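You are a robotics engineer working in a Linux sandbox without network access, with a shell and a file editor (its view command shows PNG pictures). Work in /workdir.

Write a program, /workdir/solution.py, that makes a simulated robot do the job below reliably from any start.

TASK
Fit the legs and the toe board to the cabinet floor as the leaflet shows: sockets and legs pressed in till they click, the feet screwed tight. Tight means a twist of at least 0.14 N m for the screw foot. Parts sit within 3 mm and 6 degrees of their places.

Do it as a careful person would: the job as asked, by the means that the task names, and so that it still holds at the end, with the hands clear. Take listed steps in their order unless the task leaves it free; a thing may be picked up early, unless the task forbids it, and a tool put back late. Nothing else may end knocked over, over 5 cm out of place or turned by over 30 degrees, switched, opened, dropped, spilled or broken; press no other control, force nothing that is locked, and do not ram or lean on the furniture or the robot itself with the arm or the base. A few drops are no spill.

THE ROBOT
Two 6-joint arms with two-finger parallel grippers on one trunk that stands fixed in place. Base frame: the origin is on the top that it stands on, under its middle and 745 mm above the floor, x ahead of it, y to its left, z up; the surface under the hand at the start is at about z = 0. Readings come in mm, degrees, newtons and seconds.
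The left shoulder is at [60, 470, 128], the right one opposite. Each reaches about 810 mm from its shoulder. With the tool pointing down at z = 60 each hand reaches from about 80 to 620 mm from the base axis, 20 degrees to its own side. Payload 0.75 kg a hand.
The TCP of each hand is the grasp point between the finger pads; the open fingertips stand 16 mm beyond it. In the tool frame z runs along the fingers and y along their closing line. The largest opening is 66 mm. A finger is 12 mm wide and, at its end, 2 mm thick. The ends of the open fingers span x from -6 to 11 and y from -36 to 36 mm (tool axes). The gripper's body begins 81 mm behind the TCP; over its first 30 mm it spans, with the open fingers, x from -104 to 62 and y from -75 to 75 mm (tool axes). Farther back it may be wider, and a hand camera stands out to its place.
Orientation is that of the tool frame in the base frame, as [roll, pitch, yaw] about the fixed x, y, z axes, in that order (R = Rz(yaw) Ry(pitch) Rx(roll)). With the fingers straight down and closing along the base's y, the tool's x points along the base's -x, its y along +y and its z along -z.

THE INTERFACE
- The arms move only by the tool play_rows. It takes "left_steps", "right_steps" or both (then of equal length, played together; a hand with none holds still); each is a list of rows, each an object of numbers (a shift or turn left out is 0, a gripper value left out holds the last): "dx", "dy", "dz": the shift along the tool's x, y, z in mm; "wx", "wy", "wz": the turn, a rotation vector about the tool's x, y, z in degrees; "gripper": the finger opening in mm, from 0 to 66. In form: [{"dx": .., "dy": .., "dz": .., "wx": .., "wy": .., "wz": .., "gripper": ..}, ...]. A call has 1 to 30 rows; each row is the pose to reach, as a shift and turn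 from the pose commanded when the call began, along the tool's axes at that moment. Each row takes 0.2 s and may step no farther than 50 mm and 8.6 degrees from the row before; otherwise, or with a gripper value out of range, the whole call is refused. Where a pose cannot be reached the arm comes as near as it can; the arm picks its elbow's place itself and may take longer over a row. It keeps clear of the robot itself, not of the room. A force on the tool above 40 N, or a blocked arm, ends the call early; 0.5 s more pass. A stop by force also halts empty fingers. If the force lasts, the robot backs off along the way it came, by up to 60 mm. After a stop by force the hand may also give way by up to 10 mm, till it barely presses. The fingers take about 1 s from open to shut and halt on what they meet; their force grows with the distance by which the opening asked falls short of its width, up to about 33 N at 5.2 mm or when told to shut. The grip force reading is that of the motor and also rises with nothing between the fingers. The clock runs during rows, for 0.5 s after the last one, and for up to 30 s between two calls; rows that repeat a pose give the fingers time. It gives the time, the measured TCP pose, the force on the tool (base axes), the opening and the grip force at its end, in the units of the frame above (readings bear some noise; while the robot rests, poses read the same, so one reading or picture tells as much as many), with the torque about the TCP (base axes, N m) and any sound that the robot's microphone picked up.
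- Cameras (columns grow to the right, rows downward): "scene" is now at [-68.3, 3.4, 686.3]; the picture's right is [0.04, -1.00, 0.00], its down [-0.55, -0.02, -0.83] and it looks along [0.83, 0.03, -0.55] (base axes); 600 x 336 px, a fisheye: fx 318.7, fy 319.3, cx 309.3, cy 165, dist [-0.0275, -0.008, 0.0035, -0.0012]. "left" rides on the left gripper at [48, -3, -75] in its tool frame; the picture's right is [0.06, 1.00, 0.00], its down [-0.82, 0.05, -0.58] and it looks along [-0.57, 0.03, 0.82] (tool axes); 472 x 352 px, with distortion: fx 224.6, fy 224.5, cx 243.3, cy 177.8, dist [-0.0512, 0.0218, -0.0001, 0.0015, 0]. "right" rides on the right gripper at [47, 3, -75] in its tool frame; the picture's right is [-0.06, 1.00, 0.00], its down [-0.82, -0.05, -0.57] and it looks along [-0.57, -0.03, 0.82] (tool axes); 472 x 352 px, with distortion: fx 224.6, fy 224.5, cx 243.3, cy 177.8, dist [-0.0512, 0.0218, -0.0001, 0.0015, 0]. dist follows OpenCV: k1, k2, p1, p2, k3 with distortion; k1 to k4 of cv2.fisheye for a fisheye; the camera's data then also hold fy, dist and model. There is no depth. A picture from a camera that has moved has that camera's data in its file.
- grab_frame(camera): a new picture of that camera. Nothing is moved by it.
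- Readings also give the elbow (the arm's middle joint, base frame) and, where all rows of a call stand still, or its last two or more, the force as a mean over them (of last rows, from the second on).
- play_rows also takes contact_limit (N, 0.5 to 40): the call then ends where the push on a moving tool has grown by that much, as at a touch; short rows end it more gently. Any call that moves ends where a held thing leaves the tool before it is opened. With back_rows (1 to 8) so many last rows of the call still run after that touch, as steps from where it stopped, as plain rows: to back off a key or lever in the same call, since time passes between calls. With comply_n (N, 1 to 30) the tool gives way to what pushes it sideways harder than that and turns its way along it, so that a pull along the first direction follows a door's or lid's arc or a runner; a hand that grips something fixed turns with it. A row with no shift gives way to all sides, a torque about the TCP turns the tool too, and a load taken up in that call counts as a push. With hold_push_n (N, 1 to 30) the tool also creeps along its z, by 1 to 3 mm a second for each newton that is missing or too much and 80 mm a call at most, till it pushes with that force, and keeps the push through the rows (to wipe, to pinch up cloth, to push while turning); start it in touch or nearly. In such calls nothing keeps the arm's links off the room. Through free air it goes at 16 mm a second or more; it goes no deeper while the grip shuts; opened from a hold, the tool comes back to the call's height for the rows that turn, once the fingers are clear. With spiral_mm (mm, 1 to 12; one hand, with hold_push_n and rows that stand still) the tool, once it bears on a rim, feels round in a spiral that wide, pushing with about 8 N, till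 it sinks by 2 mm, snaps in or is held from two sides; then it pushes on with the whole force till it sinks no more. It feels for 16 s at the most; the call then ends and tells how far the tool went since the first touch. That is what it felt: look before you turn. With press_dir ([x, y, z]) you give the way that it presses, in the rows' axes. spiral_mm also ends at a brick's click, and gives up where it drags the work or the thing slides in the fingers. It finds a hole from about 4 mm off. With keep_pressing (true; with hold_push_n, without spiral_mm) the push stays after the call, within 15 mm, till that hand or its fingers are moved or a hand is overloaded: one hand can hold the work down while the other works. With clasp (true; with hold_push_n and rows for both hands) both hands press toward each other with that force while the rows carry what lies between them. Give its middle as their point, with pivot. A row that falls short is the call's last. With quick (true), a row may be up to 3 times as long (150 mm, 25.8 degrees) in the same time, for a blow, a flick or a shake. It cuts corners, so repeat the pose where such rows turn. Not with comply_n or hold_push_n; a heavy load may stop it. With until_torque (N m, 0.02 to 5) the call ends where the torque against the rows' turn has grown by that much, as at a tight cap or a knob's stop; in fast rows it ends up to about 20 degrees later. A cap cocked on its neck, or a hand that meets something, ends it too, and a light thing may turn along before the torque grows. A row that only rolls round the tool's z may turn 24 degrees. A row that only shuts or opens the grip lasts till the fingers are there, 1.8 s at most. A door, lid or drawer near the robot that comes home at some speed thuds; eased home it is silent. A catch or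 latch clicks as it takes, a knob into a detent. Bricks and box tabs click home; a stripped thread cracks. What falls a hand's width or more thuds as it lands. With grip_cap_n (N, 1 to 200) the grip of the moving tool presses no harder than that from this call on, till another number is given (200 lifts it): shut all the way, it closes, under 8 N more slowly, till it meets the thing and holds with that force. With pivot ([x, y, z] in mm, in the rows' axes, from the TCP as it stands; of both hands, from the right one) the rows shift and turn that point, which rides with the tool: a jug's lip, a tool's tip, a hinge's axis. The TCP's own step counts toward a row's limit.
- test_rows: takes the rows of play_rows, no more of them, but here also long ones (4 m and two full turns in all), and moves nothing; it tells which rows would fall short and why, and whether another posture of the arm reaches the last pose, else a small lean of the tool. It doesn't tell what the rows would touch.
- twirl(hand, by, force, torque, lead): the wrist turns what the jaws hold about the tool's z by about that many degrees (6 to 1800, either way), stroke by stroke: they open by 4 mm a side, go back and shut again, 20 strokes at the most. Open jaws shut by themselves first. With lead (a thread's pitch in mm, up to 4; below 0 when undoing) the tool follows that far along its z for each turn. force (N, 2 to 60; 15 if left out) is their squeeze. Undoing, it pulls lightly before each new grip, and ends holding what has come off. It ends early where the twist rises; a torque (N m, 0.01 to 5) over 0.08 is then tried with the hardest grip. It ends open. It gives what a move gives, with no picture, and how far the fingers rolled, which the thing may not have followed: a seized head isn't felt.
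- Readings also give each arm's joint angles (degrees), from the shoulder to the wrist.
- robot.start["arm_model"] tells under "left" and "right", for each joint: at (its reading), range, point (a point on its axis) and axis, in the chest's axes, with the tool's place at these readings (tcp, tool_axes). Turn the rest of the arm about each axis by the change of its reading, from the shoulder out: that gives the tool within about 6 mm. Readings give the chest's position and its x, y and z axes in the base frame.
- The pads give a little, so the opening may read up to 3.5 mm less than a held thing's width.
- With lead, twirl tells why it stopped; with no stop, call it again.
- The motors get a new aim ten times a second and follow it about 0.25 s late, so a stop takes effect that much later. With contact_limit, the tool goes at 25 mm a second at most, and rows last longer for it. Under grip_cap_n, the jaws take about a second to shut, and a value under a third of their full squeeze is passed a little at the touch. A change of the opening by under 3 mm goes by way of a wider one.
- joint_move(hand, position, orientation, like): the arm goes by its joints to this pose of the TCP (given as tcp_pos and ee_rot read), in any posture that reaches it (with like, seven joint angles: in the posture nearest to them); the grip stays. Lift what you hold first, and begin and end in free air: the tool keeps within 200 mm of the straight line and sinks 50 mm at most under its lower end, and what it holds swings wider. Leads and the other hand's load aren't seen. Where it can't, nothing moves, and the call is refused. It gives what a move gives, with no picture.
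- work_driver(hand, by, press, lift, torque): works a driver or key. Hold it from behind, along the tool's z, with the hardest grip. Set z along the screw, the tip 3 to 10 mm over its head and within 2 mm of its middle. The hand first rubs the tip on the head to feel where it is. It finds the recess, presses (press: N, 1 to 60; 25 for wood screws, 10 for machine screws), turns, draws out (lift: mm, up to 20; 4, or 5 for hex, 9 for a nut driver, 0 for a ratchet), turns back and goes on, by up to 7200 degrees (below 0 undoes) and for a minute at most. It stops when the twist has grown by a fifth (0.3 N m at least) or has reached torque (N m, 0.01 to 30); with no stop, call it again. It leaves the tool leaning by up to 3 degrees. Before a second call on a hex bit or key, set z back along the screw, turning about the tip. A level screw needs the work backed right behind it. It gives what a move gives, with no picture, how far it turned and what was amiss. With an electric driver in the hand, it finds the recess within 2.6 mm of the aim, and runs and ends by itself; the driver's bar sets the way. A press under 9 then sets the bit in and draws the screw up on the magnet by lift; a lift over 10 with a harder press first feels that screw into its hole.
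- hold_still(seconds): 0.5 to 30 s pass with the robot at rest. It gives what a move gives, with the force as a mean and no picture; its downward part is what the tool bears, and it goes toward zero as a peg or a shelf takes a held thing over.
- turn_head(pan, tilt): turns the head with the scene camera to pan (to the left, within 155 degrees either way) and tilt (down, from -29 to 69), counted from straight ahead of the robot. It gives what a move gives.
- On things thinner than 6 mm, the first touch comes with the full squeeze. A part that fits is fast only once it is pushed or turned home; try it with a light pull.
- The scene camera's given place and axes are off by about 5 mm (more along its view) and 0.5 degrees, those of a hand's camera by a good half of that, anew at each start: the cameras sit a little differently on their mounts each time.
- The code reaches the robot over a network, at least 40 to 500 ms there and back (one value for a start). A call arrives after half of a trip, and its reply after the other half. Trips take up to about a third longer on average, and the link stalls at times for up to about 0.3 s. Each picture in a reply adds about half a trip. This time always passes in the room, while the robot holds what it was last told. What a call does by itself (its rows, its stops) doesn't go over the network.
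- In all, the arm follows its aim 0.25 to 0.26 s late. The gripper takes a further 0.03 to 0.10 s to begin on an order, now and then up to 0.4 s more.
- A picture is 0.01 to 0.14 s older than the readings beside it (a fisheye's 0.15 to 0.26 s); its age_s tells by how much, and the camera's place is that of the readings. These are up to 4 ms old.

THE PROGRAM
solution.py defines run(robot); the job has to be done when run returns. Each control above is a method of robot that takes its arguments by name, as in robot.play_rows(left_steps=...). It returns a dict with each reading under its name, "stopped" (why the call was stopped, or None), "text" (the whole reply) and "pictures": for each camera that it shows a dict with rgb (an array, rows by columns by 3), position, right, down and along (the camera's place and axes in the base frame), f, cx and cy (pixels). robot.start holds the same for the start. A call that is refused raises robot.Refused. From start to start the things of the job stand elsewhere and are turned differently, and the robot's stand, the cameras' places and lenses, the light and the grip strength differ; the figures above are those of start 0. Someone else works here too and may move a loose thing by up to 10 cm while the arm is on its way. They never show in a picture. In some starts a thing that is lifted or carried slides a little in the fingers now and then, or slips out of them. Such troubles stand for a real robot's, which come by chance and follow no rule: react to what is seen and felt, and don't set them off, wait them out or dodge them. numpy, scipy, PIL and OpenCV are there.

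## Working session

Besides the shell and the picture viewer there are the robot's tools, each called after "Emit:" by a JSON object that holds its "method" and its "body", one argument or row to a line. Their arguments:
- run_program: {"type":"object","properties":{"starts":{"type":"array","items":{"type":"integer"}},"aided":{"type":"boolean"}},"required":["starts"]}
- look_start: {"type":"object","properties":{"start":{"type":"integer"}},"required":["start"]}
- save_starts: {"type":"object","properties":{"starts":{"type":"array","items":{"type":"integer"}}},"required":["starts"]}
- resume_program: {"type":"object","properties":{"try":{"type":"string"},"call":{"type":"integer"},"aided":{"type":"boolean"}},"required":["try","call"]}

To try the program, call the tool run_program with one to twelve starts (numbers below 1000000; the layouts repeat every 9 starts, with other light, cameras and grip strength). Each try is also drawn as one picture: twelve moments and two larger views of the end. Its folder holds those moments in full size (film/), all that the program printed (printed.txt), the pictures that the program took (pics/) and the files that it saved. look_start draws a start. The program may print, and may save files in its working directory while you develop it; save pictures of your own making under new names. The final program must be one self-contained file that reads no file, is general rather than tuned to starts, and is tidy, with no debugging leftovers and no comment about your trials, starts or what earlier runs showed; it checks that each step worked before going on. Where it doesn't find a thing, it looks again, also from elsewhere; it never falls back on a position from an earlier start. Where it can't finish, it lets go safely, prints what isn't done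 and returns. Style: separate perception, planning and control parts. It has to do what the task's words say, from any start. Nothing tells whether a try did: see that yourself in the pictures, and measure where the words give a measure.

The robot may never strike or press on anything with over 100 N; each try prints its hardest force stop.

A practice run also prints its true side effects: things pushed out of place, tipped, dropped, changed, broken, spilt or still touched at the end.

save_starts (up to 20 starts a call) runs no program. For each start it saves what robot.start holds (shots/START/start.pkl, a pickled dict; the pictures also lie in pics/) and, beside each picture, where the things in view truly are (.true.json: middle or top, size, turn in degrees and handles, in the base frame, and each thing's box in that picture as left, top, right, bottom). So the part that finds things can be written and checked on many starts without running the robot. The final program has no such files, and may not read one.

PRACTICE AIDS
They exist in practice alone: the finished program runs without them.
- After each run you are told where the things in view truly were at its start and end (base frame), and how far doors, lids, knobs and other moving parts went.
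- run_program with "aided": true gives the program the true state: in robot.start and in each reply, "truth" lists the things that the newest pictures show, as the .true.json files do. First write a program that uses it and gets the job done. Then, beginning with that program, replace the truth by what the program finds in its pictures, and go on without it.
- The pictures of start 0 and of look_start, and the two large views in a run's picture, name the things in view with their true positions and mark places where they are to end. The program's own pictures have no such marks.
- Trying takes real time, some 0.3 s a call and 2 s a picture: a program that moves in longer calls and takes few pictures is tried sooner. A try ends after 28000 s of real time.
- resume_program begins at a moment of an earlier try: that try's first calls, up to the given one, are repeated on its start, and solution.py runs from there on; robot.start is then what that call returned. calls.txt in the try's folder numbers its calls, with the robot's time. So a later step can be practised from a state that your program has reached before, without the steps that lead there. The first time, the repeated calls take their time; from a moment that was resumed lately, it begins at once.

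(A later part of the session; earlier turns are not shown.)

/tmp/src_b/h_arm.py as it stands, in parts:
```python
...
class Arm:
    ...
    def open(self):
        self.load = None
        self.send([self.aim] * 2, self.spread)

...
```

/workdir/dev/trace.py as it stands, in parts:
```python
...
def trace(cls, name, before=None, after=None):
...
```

```bash
cd /workdir; cat src/e_search.py
```

```text
# ======================================================================================
# Perception: finding the panel, and parts whose place is not known
# ======================================================================================

ROUND = ("socket", "leg", "foot")
SEEN = 0.33  # the share of its edges that a thing must show

# How a part can rest on a flat top, as (pitch, roll) in degrees; it is supplied in the first way.
RESTS = {
    "socket": [(0, 0), (30, 0), (102, 0), (180, 0)],
    "leg": [(0, 0), (90, 0), (180, 0)],
    "foot": [(0, 0), (55, 0), (90, 0), (180, 0)],
    "clip": [(25, 0), (180, 0), (-90, 0), (0, 90), (0, -90)],
    "board": [(0, 0), (90, 0)],
    "easel": [(0, 0)],
}
# The turns from the jig's axes, in degrees, that are tried for things that are not round. The easel faces the jig.
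YAWS = {"board": range(0, 180, 10), "easel": range(-40, 41, 10)}
# What holds a part upright in the jig, and the height of the part's origin over its top.
NESTS = {"socket": ("tray", 0.0), "foot": ("rack", 2.0), "clip": ("posts", -5.0)}


def jig_at(T):
    return [Thing("panel", PANEL, T)] + [Thing(name, shape, T) for name, shape in JIG.items()]


def attitude(rest, yaw=0.0):
    return Rotation.from_euler("xyz", [math.radians(rest[1]), math.radians(rest[0]), yaw]).as_matrix()


def stand_height(kind, R):
    """The height of the origin of a part that rests on a flat top, turned by R."""
    return -(SHAPES[kind].skin @ R[2]).min()


def on_end(kind, T):
    """Whether a part at T looks the same however it is turned about the vertical."""
    return kind in ROUND and abs(T[2, 2]) > 0.99


def resting_doubt(kind, T, shift):
    """The doubt of a part that rests on something at T."""
    return spread((shift, shift, 0.4), (0, 0, 0 if on_end(kind, T) else 5))


def tops_under(jig, xy):
    """Height of the jig or bench at these places, and the number of the thing that is met there."""
    eye = np.r_[xy.mean(0), 1e6]
    rays = unit(np.c_[xy, np.zeros(len(xy))] - eye)
    depth, _, index = cast(jig, eye, rays)
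    return eye[2] + rays[:, 2] * depth, index


def find_panel(view):
    """The panel's pose, level on the bench, from its blue label and the edges round it. The view is aligned to it."""
    warmth = tones(view.rgb)[..., 0]
    blue = (warmth < np.median(warmth) - 4.2) & ~view.mask
    tape = cv2.morphologyEx(blue.astype(np.uint8), cv2.MORPH_CLOSE, np.ones((5, 15)))
    count, patches = cv2.connectedComponents(tape)
    stated, fits = view.T, []
    for number in range(1, count):
        view.T = stated
        spots = view.on_plane(np.argwhere(patches == number)[:, ::-1], -BENCH_TOP)[:, :2]
        middle, size, angle = cv2.minAreaRect(spots.astype(np.float32))
        if abs(max(size) - LABEL_LENGTH) < 50 and min(size) < 50:
            for yaw in np.radians(angle + 90 * (size[0] > size[1]) + np.array([0, 180])):
                view.T = stated
                T = pose((*middle, -BENCH_TOP), rot_z(yaw)) @ pose((-LABEL_X, 0, 0))
                loose = np.diag(spread((8, 10, 4), (0.7, 0.7, 2.5)) ** 2)
                fit = Fit(view, jig_at(T), loose, pivot=np.r_[middle, -BENCH_TOP]).solve(3000)
                fits.append((fit.support(), inverse(view.T) @ T))
    support, seen = max(fits, key=lambda fit: fit[0], default=(0, None))
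    view.T = stated
    if support < 0.5:
        return None
    T = stated @ seen
    T = pose(view.on_plane(view.project(T[None, :3, 3]), -BENCH_TOP)[0], rot_z(yaw_of(T)))
    view.T = T @ inverse(seen)
    return T


def refit(view, things, thing, starts=()):
    """Fits a thing to the edges in a well placed view, from its pose and from other starts."""
    before, others, trials = thing.T, [other for other in things if other is not thing], []
    for start in (before, *starts):
        thing.T = start
        fit = Fit(view, others + [thing], free=[thing], wanted=[thing]).solve(2000)
        trials.append(((fit.found() - SEEN).sum(), fit.support(), thing.T))
    _, thing.support, T = max(trials, key=lambda trial: trial[0])
    thing.T = T if thing.support > SEEN else before


def second_opinion(fit, thing, doubt, starts):
    """Unless a fit leaves no question about a thing, tries it more widely and keeps what is clearly better."""
    thing.support = fit.support(thing)
    if thing.support < 0.75:
        other = Thing(thing.kind, thing.shape, thing.T, doubt)
        refit(fit.view, [known for known in fit.things if known is not thing], other, starts)
        if other.support > thing.support + 0.08:
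            thing.T, thing.support = other.T, other.support


def tones(rgb):
    """Warmth and lightness of colours, each in units of what the light may change."""
    level = np.log(rgb + 10.0)
    return np.stack([(level[..., 0] - level[..., 2]) / 0.13, level.mean(-1) / 0.4], -1)


class Finder:
    """Tries parts in all their resting poses where a picture is greyer or lighter than the drawing of the known things."""

    def __init__(self, view, jig, known):
        self.view, self.jig, self.things, self.eye = view, jig, jig + known, view.T[:3, 3]
        self.stride = 1 if view.fisheye else 2
        u, v = np.meshgrid(np.arange(0, view.width, self.stride), np.arange(0, view.height, self.stride))
        self.rays, self.size = view.rays(np.stack([u, v], -1)), u.shape
        picture = view.rgb[v, u].reshape(-1, 3)
        self.depth, colour, _ = cast(self.things, self.eye, self.rays)
        self.usable = np.isfinite(self.depth) & ~view.mask[v, u].ravel()
        self.trust = np.c_[np.clip((256 - picture.max(1)) / 12, 0.25, 1), np.ones(len(picture))]
        self.seen, drawn = tones(picture), tones(colour)
        if self.usable.any():
            self.seen -= np.median((self.seen - drawn)[self.usable], 0)
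        self.misfit = self.loss(slice(None), drawn)
        odd = ((drawn - self.seen)[:, 0] * self.trust[:, 0] > 1.3) | ((self.seen - drawn)[:, 1] > 1.3)
        self.odd = cv2.blur((odd & self.usable).reshape(self.size).astype(np.float32), (7, 7)).ravel() > 0.25

    def loss(self, cells, expected):
        return np.log1p((((self.seen[cells] - expected) * self.trust[cells]) ** 2).sum(-1))

    def cells(self, points):
        uv = self.view.project(points)
        inside = self.view.shows(uv, self.stride)
        u, v = np.moveaxis(np.where(inside[..., None], uv / self.stride + 0.5, 0).astype(int), -1, 0)
        return v * self.size[1] + u, inside

    def rate(self, kind, R, places):
        """How much better the picture is explained by a part at each of some close places: in all, and by area."""
        thing = Thing(kind, SHAPES[kind], pose(places.mean(0), R))
        toward = thing.middle - self.eye
        across = unit(np.cross(toward, self.view.T[:3, 0]))
        grid = np.linspace(-1, 1, 24) * thing.shape.reach
        rays = unit(toward + grid[:, None, None] * across + grid[:, None] * unit(np.cross(toward, across))).reshape(-1, 3)
        depth, colour, index = cast([thing], self.eye, rays)
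        blur = 1.2 * np.linalg.norm(toward) / self.view.K[0, 0] / (grid[1] - grid[0])
        mixed = cv2.GaussianBlur(np.c_[colour, index == 0].reshape(24, 24, 4), (0, 0), blur).reshape(-1, 4)[index == 0]
        points = (self.eye + rays[index == 0] * depth[index == 0, None] - thing.p) + places[:, None]
        cells, inside = self.cells(points)
        shown = inside & self.usable[cells] & (self.depth[cells] > np.linalg.norm(points - self.eye, axis=-1) - 2)
        gain = ((self.misfit[cells] - self.loss(cells, tones(mixed[:, :3] / mixed[:, 3:]))) * shown).sum(1)
        return gain * (grid[1] - grid[0]) ** 2, gain / max(points.shape[1], 1)

    def polished(self, kind, T):
        """The best pose near T."""
        around = np.array(list(itertools.product((-1, 0, 1), (-1, 0, 1), (0,)))) * SHAPES[kind].reach
        for share in (0.07, 0.04, 0.02, 0.01):
            trials = []
            for turn in (0,) if on_end(kind, T) else (-1.5 * share, 0, 1.5 * share):
                U = turned(T, rot_z(turn), apply(T, SHAPES[kind].middle))
                places = U[:3, 3] + share * around
                trials += zip(self.rate(kind, U[:3, :3], places)[0], (pose(p, U[:3, :3]) for p in places))
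            T = max(trials, key=lambda trial: trial[0])[1]
        return T

    def guesses(self, kind, rests, area):
        """The best poses of a kind of part in each tile of the area, which is (low x and y, high x and y)."""
        shape, found = SHAPES[kind], {}
        xy = np.stack(np.meshgrid(*(np.arange(a, b, shape.reach / 8) for a, b in zip(*area))), -1).reshape(-1, 2)
        tops, under = tops_under(self.jig, xy)
        names = np.array([thing.kind for thing in self.jig] + ["floor"])[under]
        nest, nested = NESTS.get(kind, ("", 0.0))
        flat = np.isin(names, ("panel", "mat", "tray", "rack", "backdrop"))
        ways = [(rest, flat, stand_height(kind, attitude(rest))) for rest in rests] + [((0, 0), names == nest, nested)]
        for rest, allowed, height in ways:
            for yaw in [0] if on_end(kind, attitude(rest)) else YAWS.get(kind, range(0, 360, 20)):
                R = attitude(rest, yaw_of(self.jig[0].T) + math.radians(yaw))
                places = np.c_[xy, tops + height][allowed]
                cells, inside = self.cells(places + R @ shape.middle)
                places = places[inside & self.odd[cells]]
                tiles = np.round(places / [1.6 * shape.reach, 1.6 * shape.reach, 6]) @ [1, 1e3, 1e6]
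                for tile in np.unique(tiles):
                    gain = self.rate(kind, R, places[tiles == tile])[0]
                    p = places[tiles == tile][gain.argmax()]
                    key = (rest, *np.round(p / (0.8 * shape.reach)))
                    if gain.max() > found.get(key, (0,))[0]:
                        found[key] = (gain.max(), pose(p, R))
        return [T for _, T in sorted(found.values(), key=lambda guess: -guess[0])]

    def rating(self, kind, T):
        return tuple(value[0] for value in self.rate(kind, T[:3, :3], T[None, :3, 3]))

    def merit(self, thing):
        return self.rating(thing.kind, thing.T)[0] * (1 + thing.support)

    def sharpened(self, kind, T):
        """The part at about T with its edges fitted, end for end if that explains the picture better."""
        shape = SHAPES[kind]
        starts = [T] if on_end(kind, T) or kind in YAWS else [T, turned(T, rot_z(math.pi), apply(T, shape.middle))]
        trials = [Thing(kind, shape, U, resting_doubt(kind, T, max(4, shape.reach / 7))) for U in (T, *starts)]
        for thing in trials[1:]:
            refit(self.view, self.things, thing)
        return max(trials, key=self.merit)

    def confirmed(self, things):
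        """Takes in and gives those of the things that the picture does not speak against."""
        kept = [thing for thing in things if self.rating(thing.kind, thing.T)[1] > -0.1]
        for thing in kept:
            self.take(thing)
        return kept

    def take(self, thing):
        """Adds a thing to the known ones."""
        depth, colour, _ = cast([thing], self.eye, self.rays)
        cells = np.flatnonzero(depth < self.depth)
        self.depth[cells] = depth[cells]
        self.misfit[cells] = np.minimum(self.misfit[cells], self.loss(cells, tones(colour[cells])))
        self.things.append(thing)

    def find(self, wanted, area, seats=None):
        """Up to so many things of each wanted kind that stand as supplied.

        With seats, which are (kind, pose) pairs, also things that sit in one of these or have fallen over.
        """
        guesses, found = [(kind, T) for kind, T in seats or () if kind in wanted], []
        for kind, count in wanted.items():
            rests = RESTS[kind] if seats is not None else [] if kind in NESTS else RESTS[kind][:1]
            guesses += [(kind, self.polished(kind, T)) for T in self.guesses(kind, rests, area)[:8 + 4 * count]]
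        queue = [self.sharpened(kind, T) for kind, T in guesses if self.rating(kind, T)[1] > 0.1]
        while queue:
            thing = max(queue, key=self.merit)
            queue.remove(thing)
            if self.rating(thing.kind, thing.T)[1] > 0.15:
                found.append(thing)
                self.take(thing)
                full = sum(other.kind == thing.kind for other in found) == wanted[thing.kind]
                queue = [other for other in queue
                         if not (full and other.kind == thing.kind) and thing.distance(other.skin).min() > -8]
        return found
```

```bash
cd /workdir; cat dev/t48.py dev/xw.py; cat dev/xdrop.py dev/x11.py; sed -n 120,188p src/b_shapes.py; grep -n -B3 -A12 "not to be seen" runs/018_start435/trace.txt | cut -c1-220
```

```text
exec(open('lib.py').read())
ST=pickle.load(open('../shots/0/start.pkl','rb'))
class R: start=ST
def scene_for(kind,hole,ey):
    w=Scout(R); sc=w.scene; W=known_world(); sc.jig=W[:8]; sc.parts=W[8:]; sc.easels=[Thing('easel',SHAPES['easel'],pose((175,ey,0)))]
    for k in ('socket','leg','clip','foot'):
        for h in PLACES[k]:
            p=[p for p in sc.loose() if p.kind==k][0]
            if (k,h)==(kind,hole): sc.parts.remove(p); return w,p
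            p.T=sc.seat(k,h) if k!='foot' else shifted(sc.seat(k,h),-8.5*UP); sc.fitted[k,h]=p
def sample(seed):
    rng=np.random.default_rng(seed); kind=('socket','leg','clip','foot')[seed%4]; hole=int(rng.choice(PLACES[kind]))
    w,p=scene_for(kind,hole,rng.choice([25,58,20,-11,61,123,187,137,172])); sc=w.scene
    src=p.p[:2].copy(); rest=RESTS[kind][rng.integers(len(RESTS[kind]))]
    while True:
        xy=src+(sc.seat(kind,hole)[:2,3]-src)*rng.random()+rng.normal(size=2)*55; Rr=attitude(rest,rng.uniform(0,6.28))
        T=pose((*xy,0),Rr); top=tops_under(sc.jig,apply(T,p.shape.middle)[None,:2])[0][0]
        if not np.isfinite(top): continue
        p.T=pose((*xy,top+stand_height(kind,Rr)),Rr)
        low=p.skin[p.skin[:,2]<top+1.5]
        if clearance(p.skin+0.3*UP,0,sc.things())>-0.1 and np.ptp(tops_under(sc.jig,low[:,:2])[0])<1: break
    sc.parts.append(p); return w,p,kind,hole,rest
if __name__=='__main__' and len(sys.argv)>1:
  for seed in range(int(sys.argv[1]),int(sys.argv[2])):
    w,p,kind,hole,rest=sample(seed); t=time.process_time(); seat=w.scene.seat(kind,hole)
    m=w.planner.first_move([p],seat)
    print(seed,kind,hole,rest,p.middle.round(),'HOPELESS' if m is None else f'{m.hand} {m.cost:.1f} last {m.last}',f'{time.process_time()-t:.1f}s',flush=True)
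def known_world():
    P = pose((520, 70, 30))
    T = [Thing('panel', PANEL, P)] + [Thing(k, s, P) for k, s in JIG.items()]
    T += [Thing('socket', SHAPES['socket'], pose((x, y, 25))) for x in (550, 635) for y in (-150, -235)]
    T += [Thing('leg', SHAPES['leg'], pose((x, 280, 12))) for x in (403, 481, 559, 637)]
    T += [Thing('foot', SHAPES['foot'], pose((x, 358, 34))) for x in (403, 481, 559, 637)]
    T += [Thing('clip', SHAPES['clip'], pose((455, y, 38))) for y in (-150, -235)]
    return T + [Thing('board', SHAPES['board'], pose((520, 435, 12), rot_z(math.pi / 2)))]
def near(W, kind, p): return min((t for t in W if t.kind == kind), key=lambda t: np.linalg.norm(t.p[:2] - p[:2]))


DROPS = {}
_go = Scout.go
def go_and_drop(s, arm, goal, opening=None, lowest=0.0):
    kind = arm.load and arm.load.kind
    plan = DROPS.get(kind)
    if plan and plan.pop(0):
        path = s.planner.route(arm.hand, arm.q, goal, arm.opening, s.scene.things(arm.load), [apply(arm.hold, arm.load.shape.skin)], lowest)
        k = int(np.random.default_rng(start_no() + ROB[0].n).uniform(0.1, 0.9) * len(path)); part, spread_ = arm.load, arm.spread
        arm.follow(path[:k + 1], rest=0)
        arm.load = None
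        arm.follow(list(path[k:k + 3]), grip=OPEN, rest=1); part.T = arm.T @ arm.hold
        arm.shut(); arm.load = part; arm.spread = spread_; arm.in_step = False
        say('DROPPED', kind, wp(part.p), arm.sounds)
        if ROB[0].truth is not None:
            ROB[0].grab_frame(camera='scene')
            word = {'leg': 'cabinet leg'}.get(kind, kind)
            say('   now', [(t['centre'], t['yaw'], t['tilt']) for t in ROB[0].truth if word in t['name']])
        raise Trouble('dropped on purpose')
    return _go(s, arm, goal, opening, lowest)
Scout.go = go_and_drop
def fits(*spec): return [('fit', k, h) for k, hs in spec for h in hs]


class Dice:
    def __init__(s, p, skip=0): s.p, s.rng, s.last, s.skip = p, np.random.default_rng(start_no()), 0, skip
    def __bool__(s): return True
    def pop(s, i):
        hit = s.last <= 0 and s.rng.random() < s.p; s.last = int(s.rng.choice([0, 2, 4])) if hit else s.last - 1
        return hit
_next = Planner.next_move
def next_fallen(s, kind, seat):
    fallen = [p for p in s.scene.free() if p.kind == kind and id(p) not in s.first and not getattr(p, 'hopeless', 0)]
    move = s.first_move(fallen, seat) if fallen else None
    if fallen and not move:
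        say('HOPELESS', [pd(p) + f' z{p.T[2, 2]:.2f}' for p in fallen])
        for p in fallen: p.hopeless = 1
    return move or _next(s, kind, seat)
def main(robot):
    global ATTEMPTS
    job = new_job(robot); robot.spy = 1
    n = start_no() // 9 - 30
    if n < 4:
        return job.run()
    robot.limit = 1500; ATTEMPTS = 9
    kind = ('socket', 'leg', 'foot', 'clip')[n % 4]
    job.attempt(job.prepare); job.prepare = lambda: None
    job.planner.keep = list(job.scene.parts); job.planner.first = {id(p) for p in job.scene.parts}; Planner.next_move = next_fallen
    DROPS[kind] = Dice(0.6)
    holes = (1, 0) if kind == 'clip' else (3, 0, 1, 2) if n < 8 else (2, 1, 0, 3)
    kinds = {'socket': ['socket'], 'leg': ['socket', 'leg'], 'foot': ['socket', 'leg', 'foot'], 'clip': ['socket', 'leg', 'clip']}[kind]
    steps = [('fit', k, h) for h in holes for k in kinds]
    for verb, k, h in steps:
        print(k, h, job.attempt(job.fit, k, h) if all(job.scene.hosts(k, h)) else 'no host', round(robot.t))
    job.attempt(job.stand_clear)

class Placed:
    """A solid that is shifted and turned."""

    def __init__(self, solid, p, R=None):
        self.solid, self.T, self.back = solid, pose(p, R), inverse(pose(p, R))
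        self.skin = apply(self.T, solid.skin)

    def distance(self, points):
        return self.solid.distance(apply(self.back, points))

    def hit(self, eye, rays):
        depth, colour, normals = self.solid.hit(apply(self.back, eye), rays @ self.T[:3, :3])
        return depth, colour, normals @ self.back[:3, :3]

    def edges(self, eye, step):
        points, tangents = self.solid.edges(apply(self.back, eye), step)
        return apply(self.T, points), tangents @ self.back[:3, :3]


class Shape:
    """The solids of a thing, in its own frame."""

    def __init__(self, *solids):
        self.solids, self.skin = solids, np.vstack([solid.skin for solid in solids])
        self.low, self.high = self.skin.min(0), self.skin.max(0)
        self.middle, self.reach = (self.low + self.high) / 2, np.linalg.norm(self.high - self.low) / 2


class Thing:
    """A shape at a pose. doubt holds the pose's standard deviations, support how much of it a picture last showed."""

    def __init__(self, kind, shape, T, doubt=None):
        self.kind, self.shape, self.T, self.support = kind, shape, T, 0.0
        self.doubt = np.zeros(6) if doubt is None else doubt

    @property
    def p(self):
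        return self.T[:3, 3]

    @property
    def middle(self):
        return apply(self.T, self.shape.middle)

    @property
    def skin(self):
        return apply(self.T, self.shape.skin)

    def distance(self, points):
        own = apply(inverse(self.T), points)
        return np.min([solid.distance(own) for solid in self.shape.solids], 0)


def cast(things, eye, rays):
    """Distance, colour under light from above, and index of the thing that each ray meets first."""
    depth, colour, index = np.full(len(rays), np.inf), np.zeros((len(rays), 3)), np.full(len(rays), -1)
    for number, thing in enumerate(things):
        to_middle = thing.middle - eye
        near = np.flatnonzero(to_middle @ to_middle - np.maximum(rays @ to_middle, 0) ** 2 < thing.shape.reach ** 2)
        if len(near):
            own_eye, own_rays = apply(inverse(thing.T), eye), rays[near] @ thing.T[:3, :3]
            for solid in thing.shape.solids:
                t, paint, normals = solid.hit(own_eye, own_rays)
                first = t < depth[near]
                depth[near[first]], index[near[first]] = t[first], number
                colour[near[first]] = paint[first] * (0.74 + 0.26 * normals[first] @ thing.T[2, :3, None])
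    return depth, colour, index


39-  61   119 fit ==== leg 0
40-  61   119  take_hold left cost 0.6 leg [479.4 280.3  12. ] lean [ 0. -0.] tilt 6 daz -16
41-  63   123   look> l [ 0.2 -0.2  0.1  0.  -0.   0. ] sup 0.70/503 leg [480.9 280.1  12.1] lean [0. 0.] 0.33/138 est-true [-0.1  0.1 -0.2] true [481.0, 280.0, 46.0] y90.0 t0
42:  63   123  !! take_hold Trouble the leg is not to be seen at [478. 283.  12.]
43-  63   123 free_hand left None w 54.0
44-  68   132  find> ['easel [175.2 -12.2  -0. ] lean [-0.  0.] yaw -0.9 z1.00 sup 0.78']
45-  68   132 glance> easel [(array([175.2, -12.2,  -0. ]), np.float64(0.78))] missing {'leg': 1}
46-  68   132 find> ['leg [479.8 280.5  12. ] lean [-0. -0.] z1.00 sup 0.47', 'leg [391.1   1.7  28. ] lean [26.4 50.9] z0.00 sup 0.13']
47-  68   132 examine [479.8 280.5  45.7]
48-  70   140  look> l [ 0.1 -0.1  0.   0.   0.  -0. ] sup 0.88/379 
49-  70   140  find> ['leg [481.2 280.2  12. ] lean [0. 0.] z1.00 sup 0.36']
50-  70   140    second opinion leg [492.  279.1  13.7] lean [-9.3  1.1] 0.61 est-true [ 5.6 -0.3  1. ] true [481.0, 280.0, 46.0] y90.0 t0
51-  70   140 examine> missing {} last leg [492.  279.1  13.7] lean [-9.3  1.1] 0.61 est-true [ 5.6 -0.3  1. ] true [481.0, 280.0, 46.0] y90.0 t0
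52-  70   140 fit ==== leg 0
53-  70   140  take_hold left cost 0.6 leg [559.  279.3  12. ] lean [ 0. -0.] tilt 6 daz -9
54-  72   144   look> l [ 0.1  0.2 -0.1  0.1  0.  -0. ] sup 0.55/327 leg [559.3 280.   12.1] lean [-0.  0.] 0.36/138 est-true [ 0.3  0.  -0.2] true [559.0, 280.0, 46.0] y90.0 t0
```

```bash
cd /workdir; python3 dev/v2.py 018_start435 "(63,70,72)" 3; cat dev/v2.py; sed -n 1,60p src/b_shapes.py
```

```text
import sys,glob,cv2
from mont import mont
run=sys.argv[1]; fs=sorted(glob.glob(f'/workdir/runs/{run}/fit_*.jpg'))
if len(sys.argv)>2 and sys.argv[2]!='all': fs=[f for f in fs if int(f.split('fit_')[1][:4]) in eval(sys.argv[2])]
cols=int(sys.argv[3]) if len(sys.argv)>3 else 3
mont([(f.split('fit_')[1][:-4],cv2.imread(f)[:,:,::-1]) for f in fs],cols,min(1,1980/cols/944))
# ======================================================================================
# Perception: solids that can be drawn and matched against pictures
# ======================================================================================

COLOURS = {
    "birch": (218, 182, 135), "beech": (170, 143, 110), "mat": (124, 104, 82), "bench": (190, 160, 120),
    "black": (62, 60, 60), "cavity": (44, 42, 41), "steel": (128, 126, 131), "brass": (180, 145, 72),
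    "pad": (142, 138, 135), "white": (212, 207, 198), "blue": (90, 130, 190), "bore": (105, 75, 48),
    "card": (200, 195, 188),
}


def box_distance(excess):
    return np.linalg.norm(np.maximum(excess, 0), axis=-1) + np.minimum(excess.max(-1), 0)


class Lathe:
    """A solid of revolution about z. The outline is (radius, z, colour of the face that follows), anticlockwise."""

    def __init__(self, outline):
        self.r = np.array([o[0] for o in outline], float)
        self.z = np.array([o[1] for o in outline], float)
        self.normals = unit(np.c_[np.diff(self.z), -np.diff(self.r)])
        self.colour = np.array([COLOURS[o[2]] for o in outline[:-1]], float)
        around = np.linspace(0, 2 * math.pi, 16, endpoint=False)
        self.walls = [(max(r0, r1), z0, z1) for r0, r1, z0, z1 in zip(self.r, self.r[1:], self.z, self.z[1:]) if z1 > z0]
        rims = {(r, z) for r, z0, z1 in self.walls for z in np.linspace(z0, z1, 2 + int((z1 - z0) / 25))}
        self.skin = np.vstack([np.c_[r * np.cos(around), r * np.sin(around), z + 0 * around] for r, z in sorted(rims)])

    def distance(self, points):
        """Distance of the points from the solid, hollows counted as filled; below zero inside."""
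        radius = np.hypot(points[..., 0], points[..., 1])
        return np.min([box_distance(np.stack([radius - r, np.abs(points[..., 2] - (z0 + z1) / 2) - (z1 - z0) / 2], -1))
                       for r, z0, z1 in self.walls], 0)

    def hit(self, eye, rays):
        """Distance along each ray to the solid, and the colour and the normal there."""
        r0, z0, dr, dz = self.r[:-1], self.z[:-1], np.diff(self.r), np.diff(self.z)
        flat = np.abs(dz) < 1e-9
        slope = dr / np.where(flat, 1, dz)
        up = np.where(np.abs(rays[:, 2:]) < 1e-9, 1e-9, rays[:, 2:])
        base = r0 + slope * (eye[2] - z0)
        a = (rays[:, :2] ** 2).sum(1)[:, None] - (slope * up) ** 2
        b = (rays[:, :2] @ eye[:2])[:, None] - base * slope * up
        disc = b * b - a * (eye[:2] @ eye[:2] - base ** 2)
        root = np.sqrt(np.maximum(disc, 0))
        best = np.full(a.shape, np.inf)
        for sign in (1, -1):
            t = (-b + sign * root) / np.where(np.abs(a) < 1e-12, 1e-12, a)
            along = (eye[2] + t * up - z0) / np.where(flat, 1, dz)
            good = (disc > 0) & (t > 0) & (along >= 0) & (along <= 1) & ~flat
            best = np.where(good & (t < best), t, best)
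        t = (z0 - eye[2]) / up
        along = (np.hypot(eye[0] + t * rays[:, :1], eye[1] + t * rays[:, 1:2]) - r0) / np.where(dr == 0, 1, dr)
        best = np.where(flat & (t > 0) & (along >= 0) & (along <= 1), t, best)
        depth, face = best.min(1), best.argmin(1)
        outward = unit(eye[:2] + np.minimum(depth, 1e9)[:, None] * rays[:, :2])
        return depth, self.colour[face], np.c_[outward * self.normals[face, :1], self.normals[face, 1]]

    def edges(self, eye, step):
```

View /workdir/m.png

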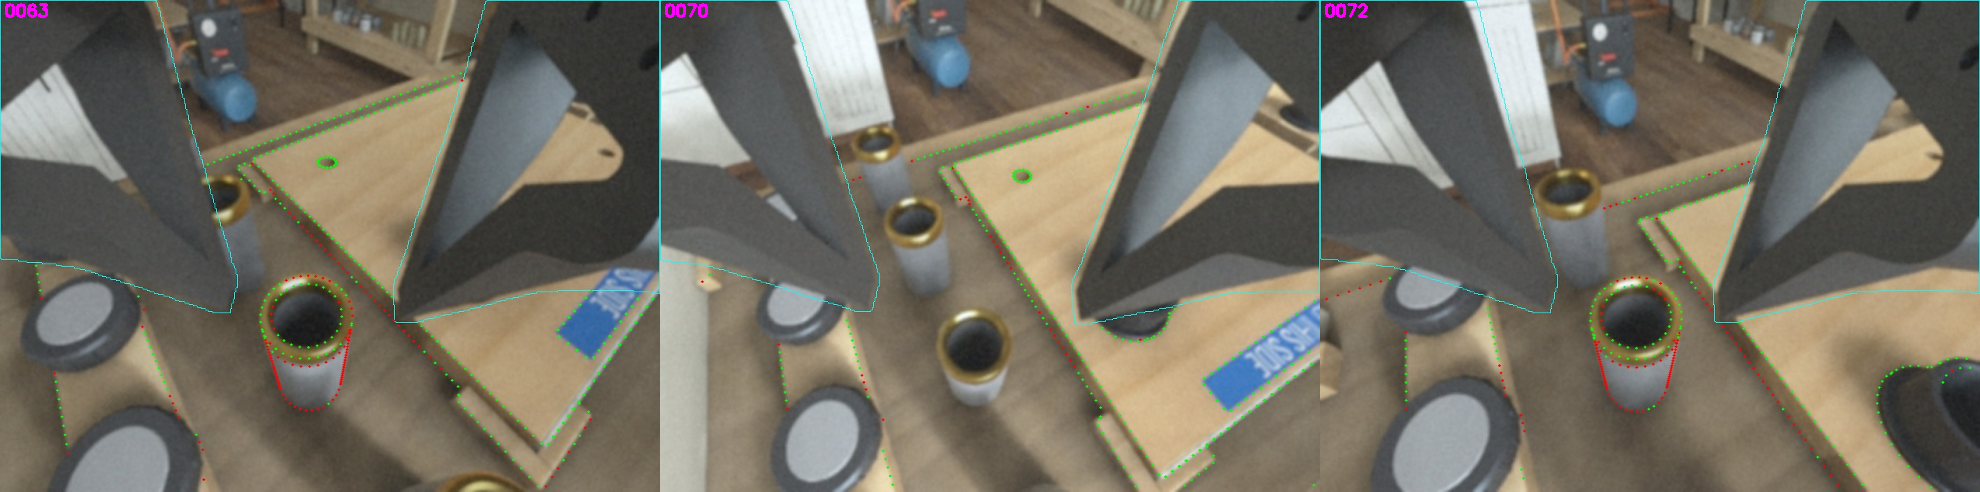

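```bash
cd /workdir; cat > dev/t57.py <<'E'
import re,glob,collections,numpy as np
D=collections.defaultdict(list)
for f in glob.glob('/workdir/runs/01[789]_*/trace.txt'):
    ctx=''
    for l in open(f):
        w=l[10:].split()
        if w and w[0] in('take_hold','put_in','put_down','screw','regard','examine','bear>'): ctx=w[0]
        if w and w[0]=='look>':
            m=re.search(r'sup \S+ (\w+) \[.*?\] lean \[.*?\](?: yaw \S+)? (\S+)/(\d+) est-true \[(.*?)\]',l)
            if m:
                e=np.linalg.norm([float(x) for x in m[4].split()])
                if e<3.5: D[m[1],ctx].append((float(m[2]),f.split('/')[3][4:],int(l[:4])))
for k,v in sorted(D.items()):
    v.sort(); s=np.array([x[0] for x in v]); print(k,len(v),np.percentile(s,[0,5,25,50,90]).round(2),[x[1][5:]+':'+str(x[2]) for x in v[:4]])
E
python3 dev/t57.py
```

```text
('board', 'bear>') 3 [0.8  0.81 0.84 0.89 0.89] ['302:892', '287:721', '287:745']
('board', 'put_in') 1 [0.88 0.88 0.88 0.88 0.88] ['302:882']
('board', 'regard') 3 [0.78 0.78 0.8  0.81 0.82] ['302:902', '287:747', '287:731']
('board', 'take_hold') 3 [0.88 0.88 0.88 0.88 0.92] ['287:700', '287:733', '302:876']
('clip', 'bear>') 14 [0.53 0.54 0.58 0.64 0.72] ['276:272', '287:220', '302:219', '302:871']
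('clip', 'put_down') 4 [0.5  0.51 0.56 0.6  0.61] ['276:266', '276:234', '287:214', '302:213']
('clip', 'put_in') 6 [0.49 0.49 0.5  0.55 0.6 ] ['302:245', '369:73', '302:227', '287:251']
('clip', 'regard') 7 [0.51 0.52 0.55 0.65 0.68] ['287:684', '302:860', '302:873', '302:845']
('clip', 'take_hold') 18 [0.45 0.5  0.62 0.71 0.85] ['369:158', '287:223', '302:863', '302:222']
('foot', 'bear>') 77 [0.48 0.59 0.7  0.8  0.87] ['287:283', '287:436', '583:185', '497:151']
('foot', 'put_down') 1 [0.72 0.72 0.72 0.72 0.72] ['573:91']
('foot', 'put_in') 32 [0.41 0.46 0.59 0.68 0.8 ] ['287:275', '513:74', '563:72', '533:75']
('foot', 'regard') 8 [0.7  0.72 0.79 0.81 0.86] ['302:894', '287:725', '287:723', '302:896']
('foot', 'screw') 29 [0.54 0.6  0.67 0.74 0.88] ['287:397', '287:286', '287:457', '497:81']
('foot', 'take_hold') 41 [0.09 0.35 0.68 0.79 0.85] ['326:144', '326:111', '287:267', '326:72']
('leg', 'bear>') 68 [0.37 0.48 0.59 0.66 0.78] ['357:366', '368:167', '593:62', '291:362']
('leg', 'put_down') 9 [0.48 0.48 0.5  0.59 0.66] ['291:388', '357:360', '291:421', '276:170']
('leg', 'put_in') 51 [0.4  0.48 0.56 0.61 0.72] ['533:59', '291:337', '368:333', '287:164']
('leg', 'take_hold') 71 [0.33 0.36 0.48 0.56 0.73] ['435:63', '368:150', '369:50', '357:354']
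('socket', 'bear>') 98 [0.59 0.62 0.65 0.67 0.7 ] ['487:44', '276:81', '306:197', '326:177']
('socket', 'put_down') 31 [0.57 0.6  0.64 0.66 0.7 ] ['291:71', '543:35', '471:36', '291:117']
('socket', 'put_in') 65 [0.54 0.58 0.62 0.66 0.75] ['594:50', '326:324', '368:50', '487:53']
('socket', 'take_hold') 105 [0.48 0.55 0.65 0.67 0.72] ['302:97', '306:161', '287:101', '368:223']
```

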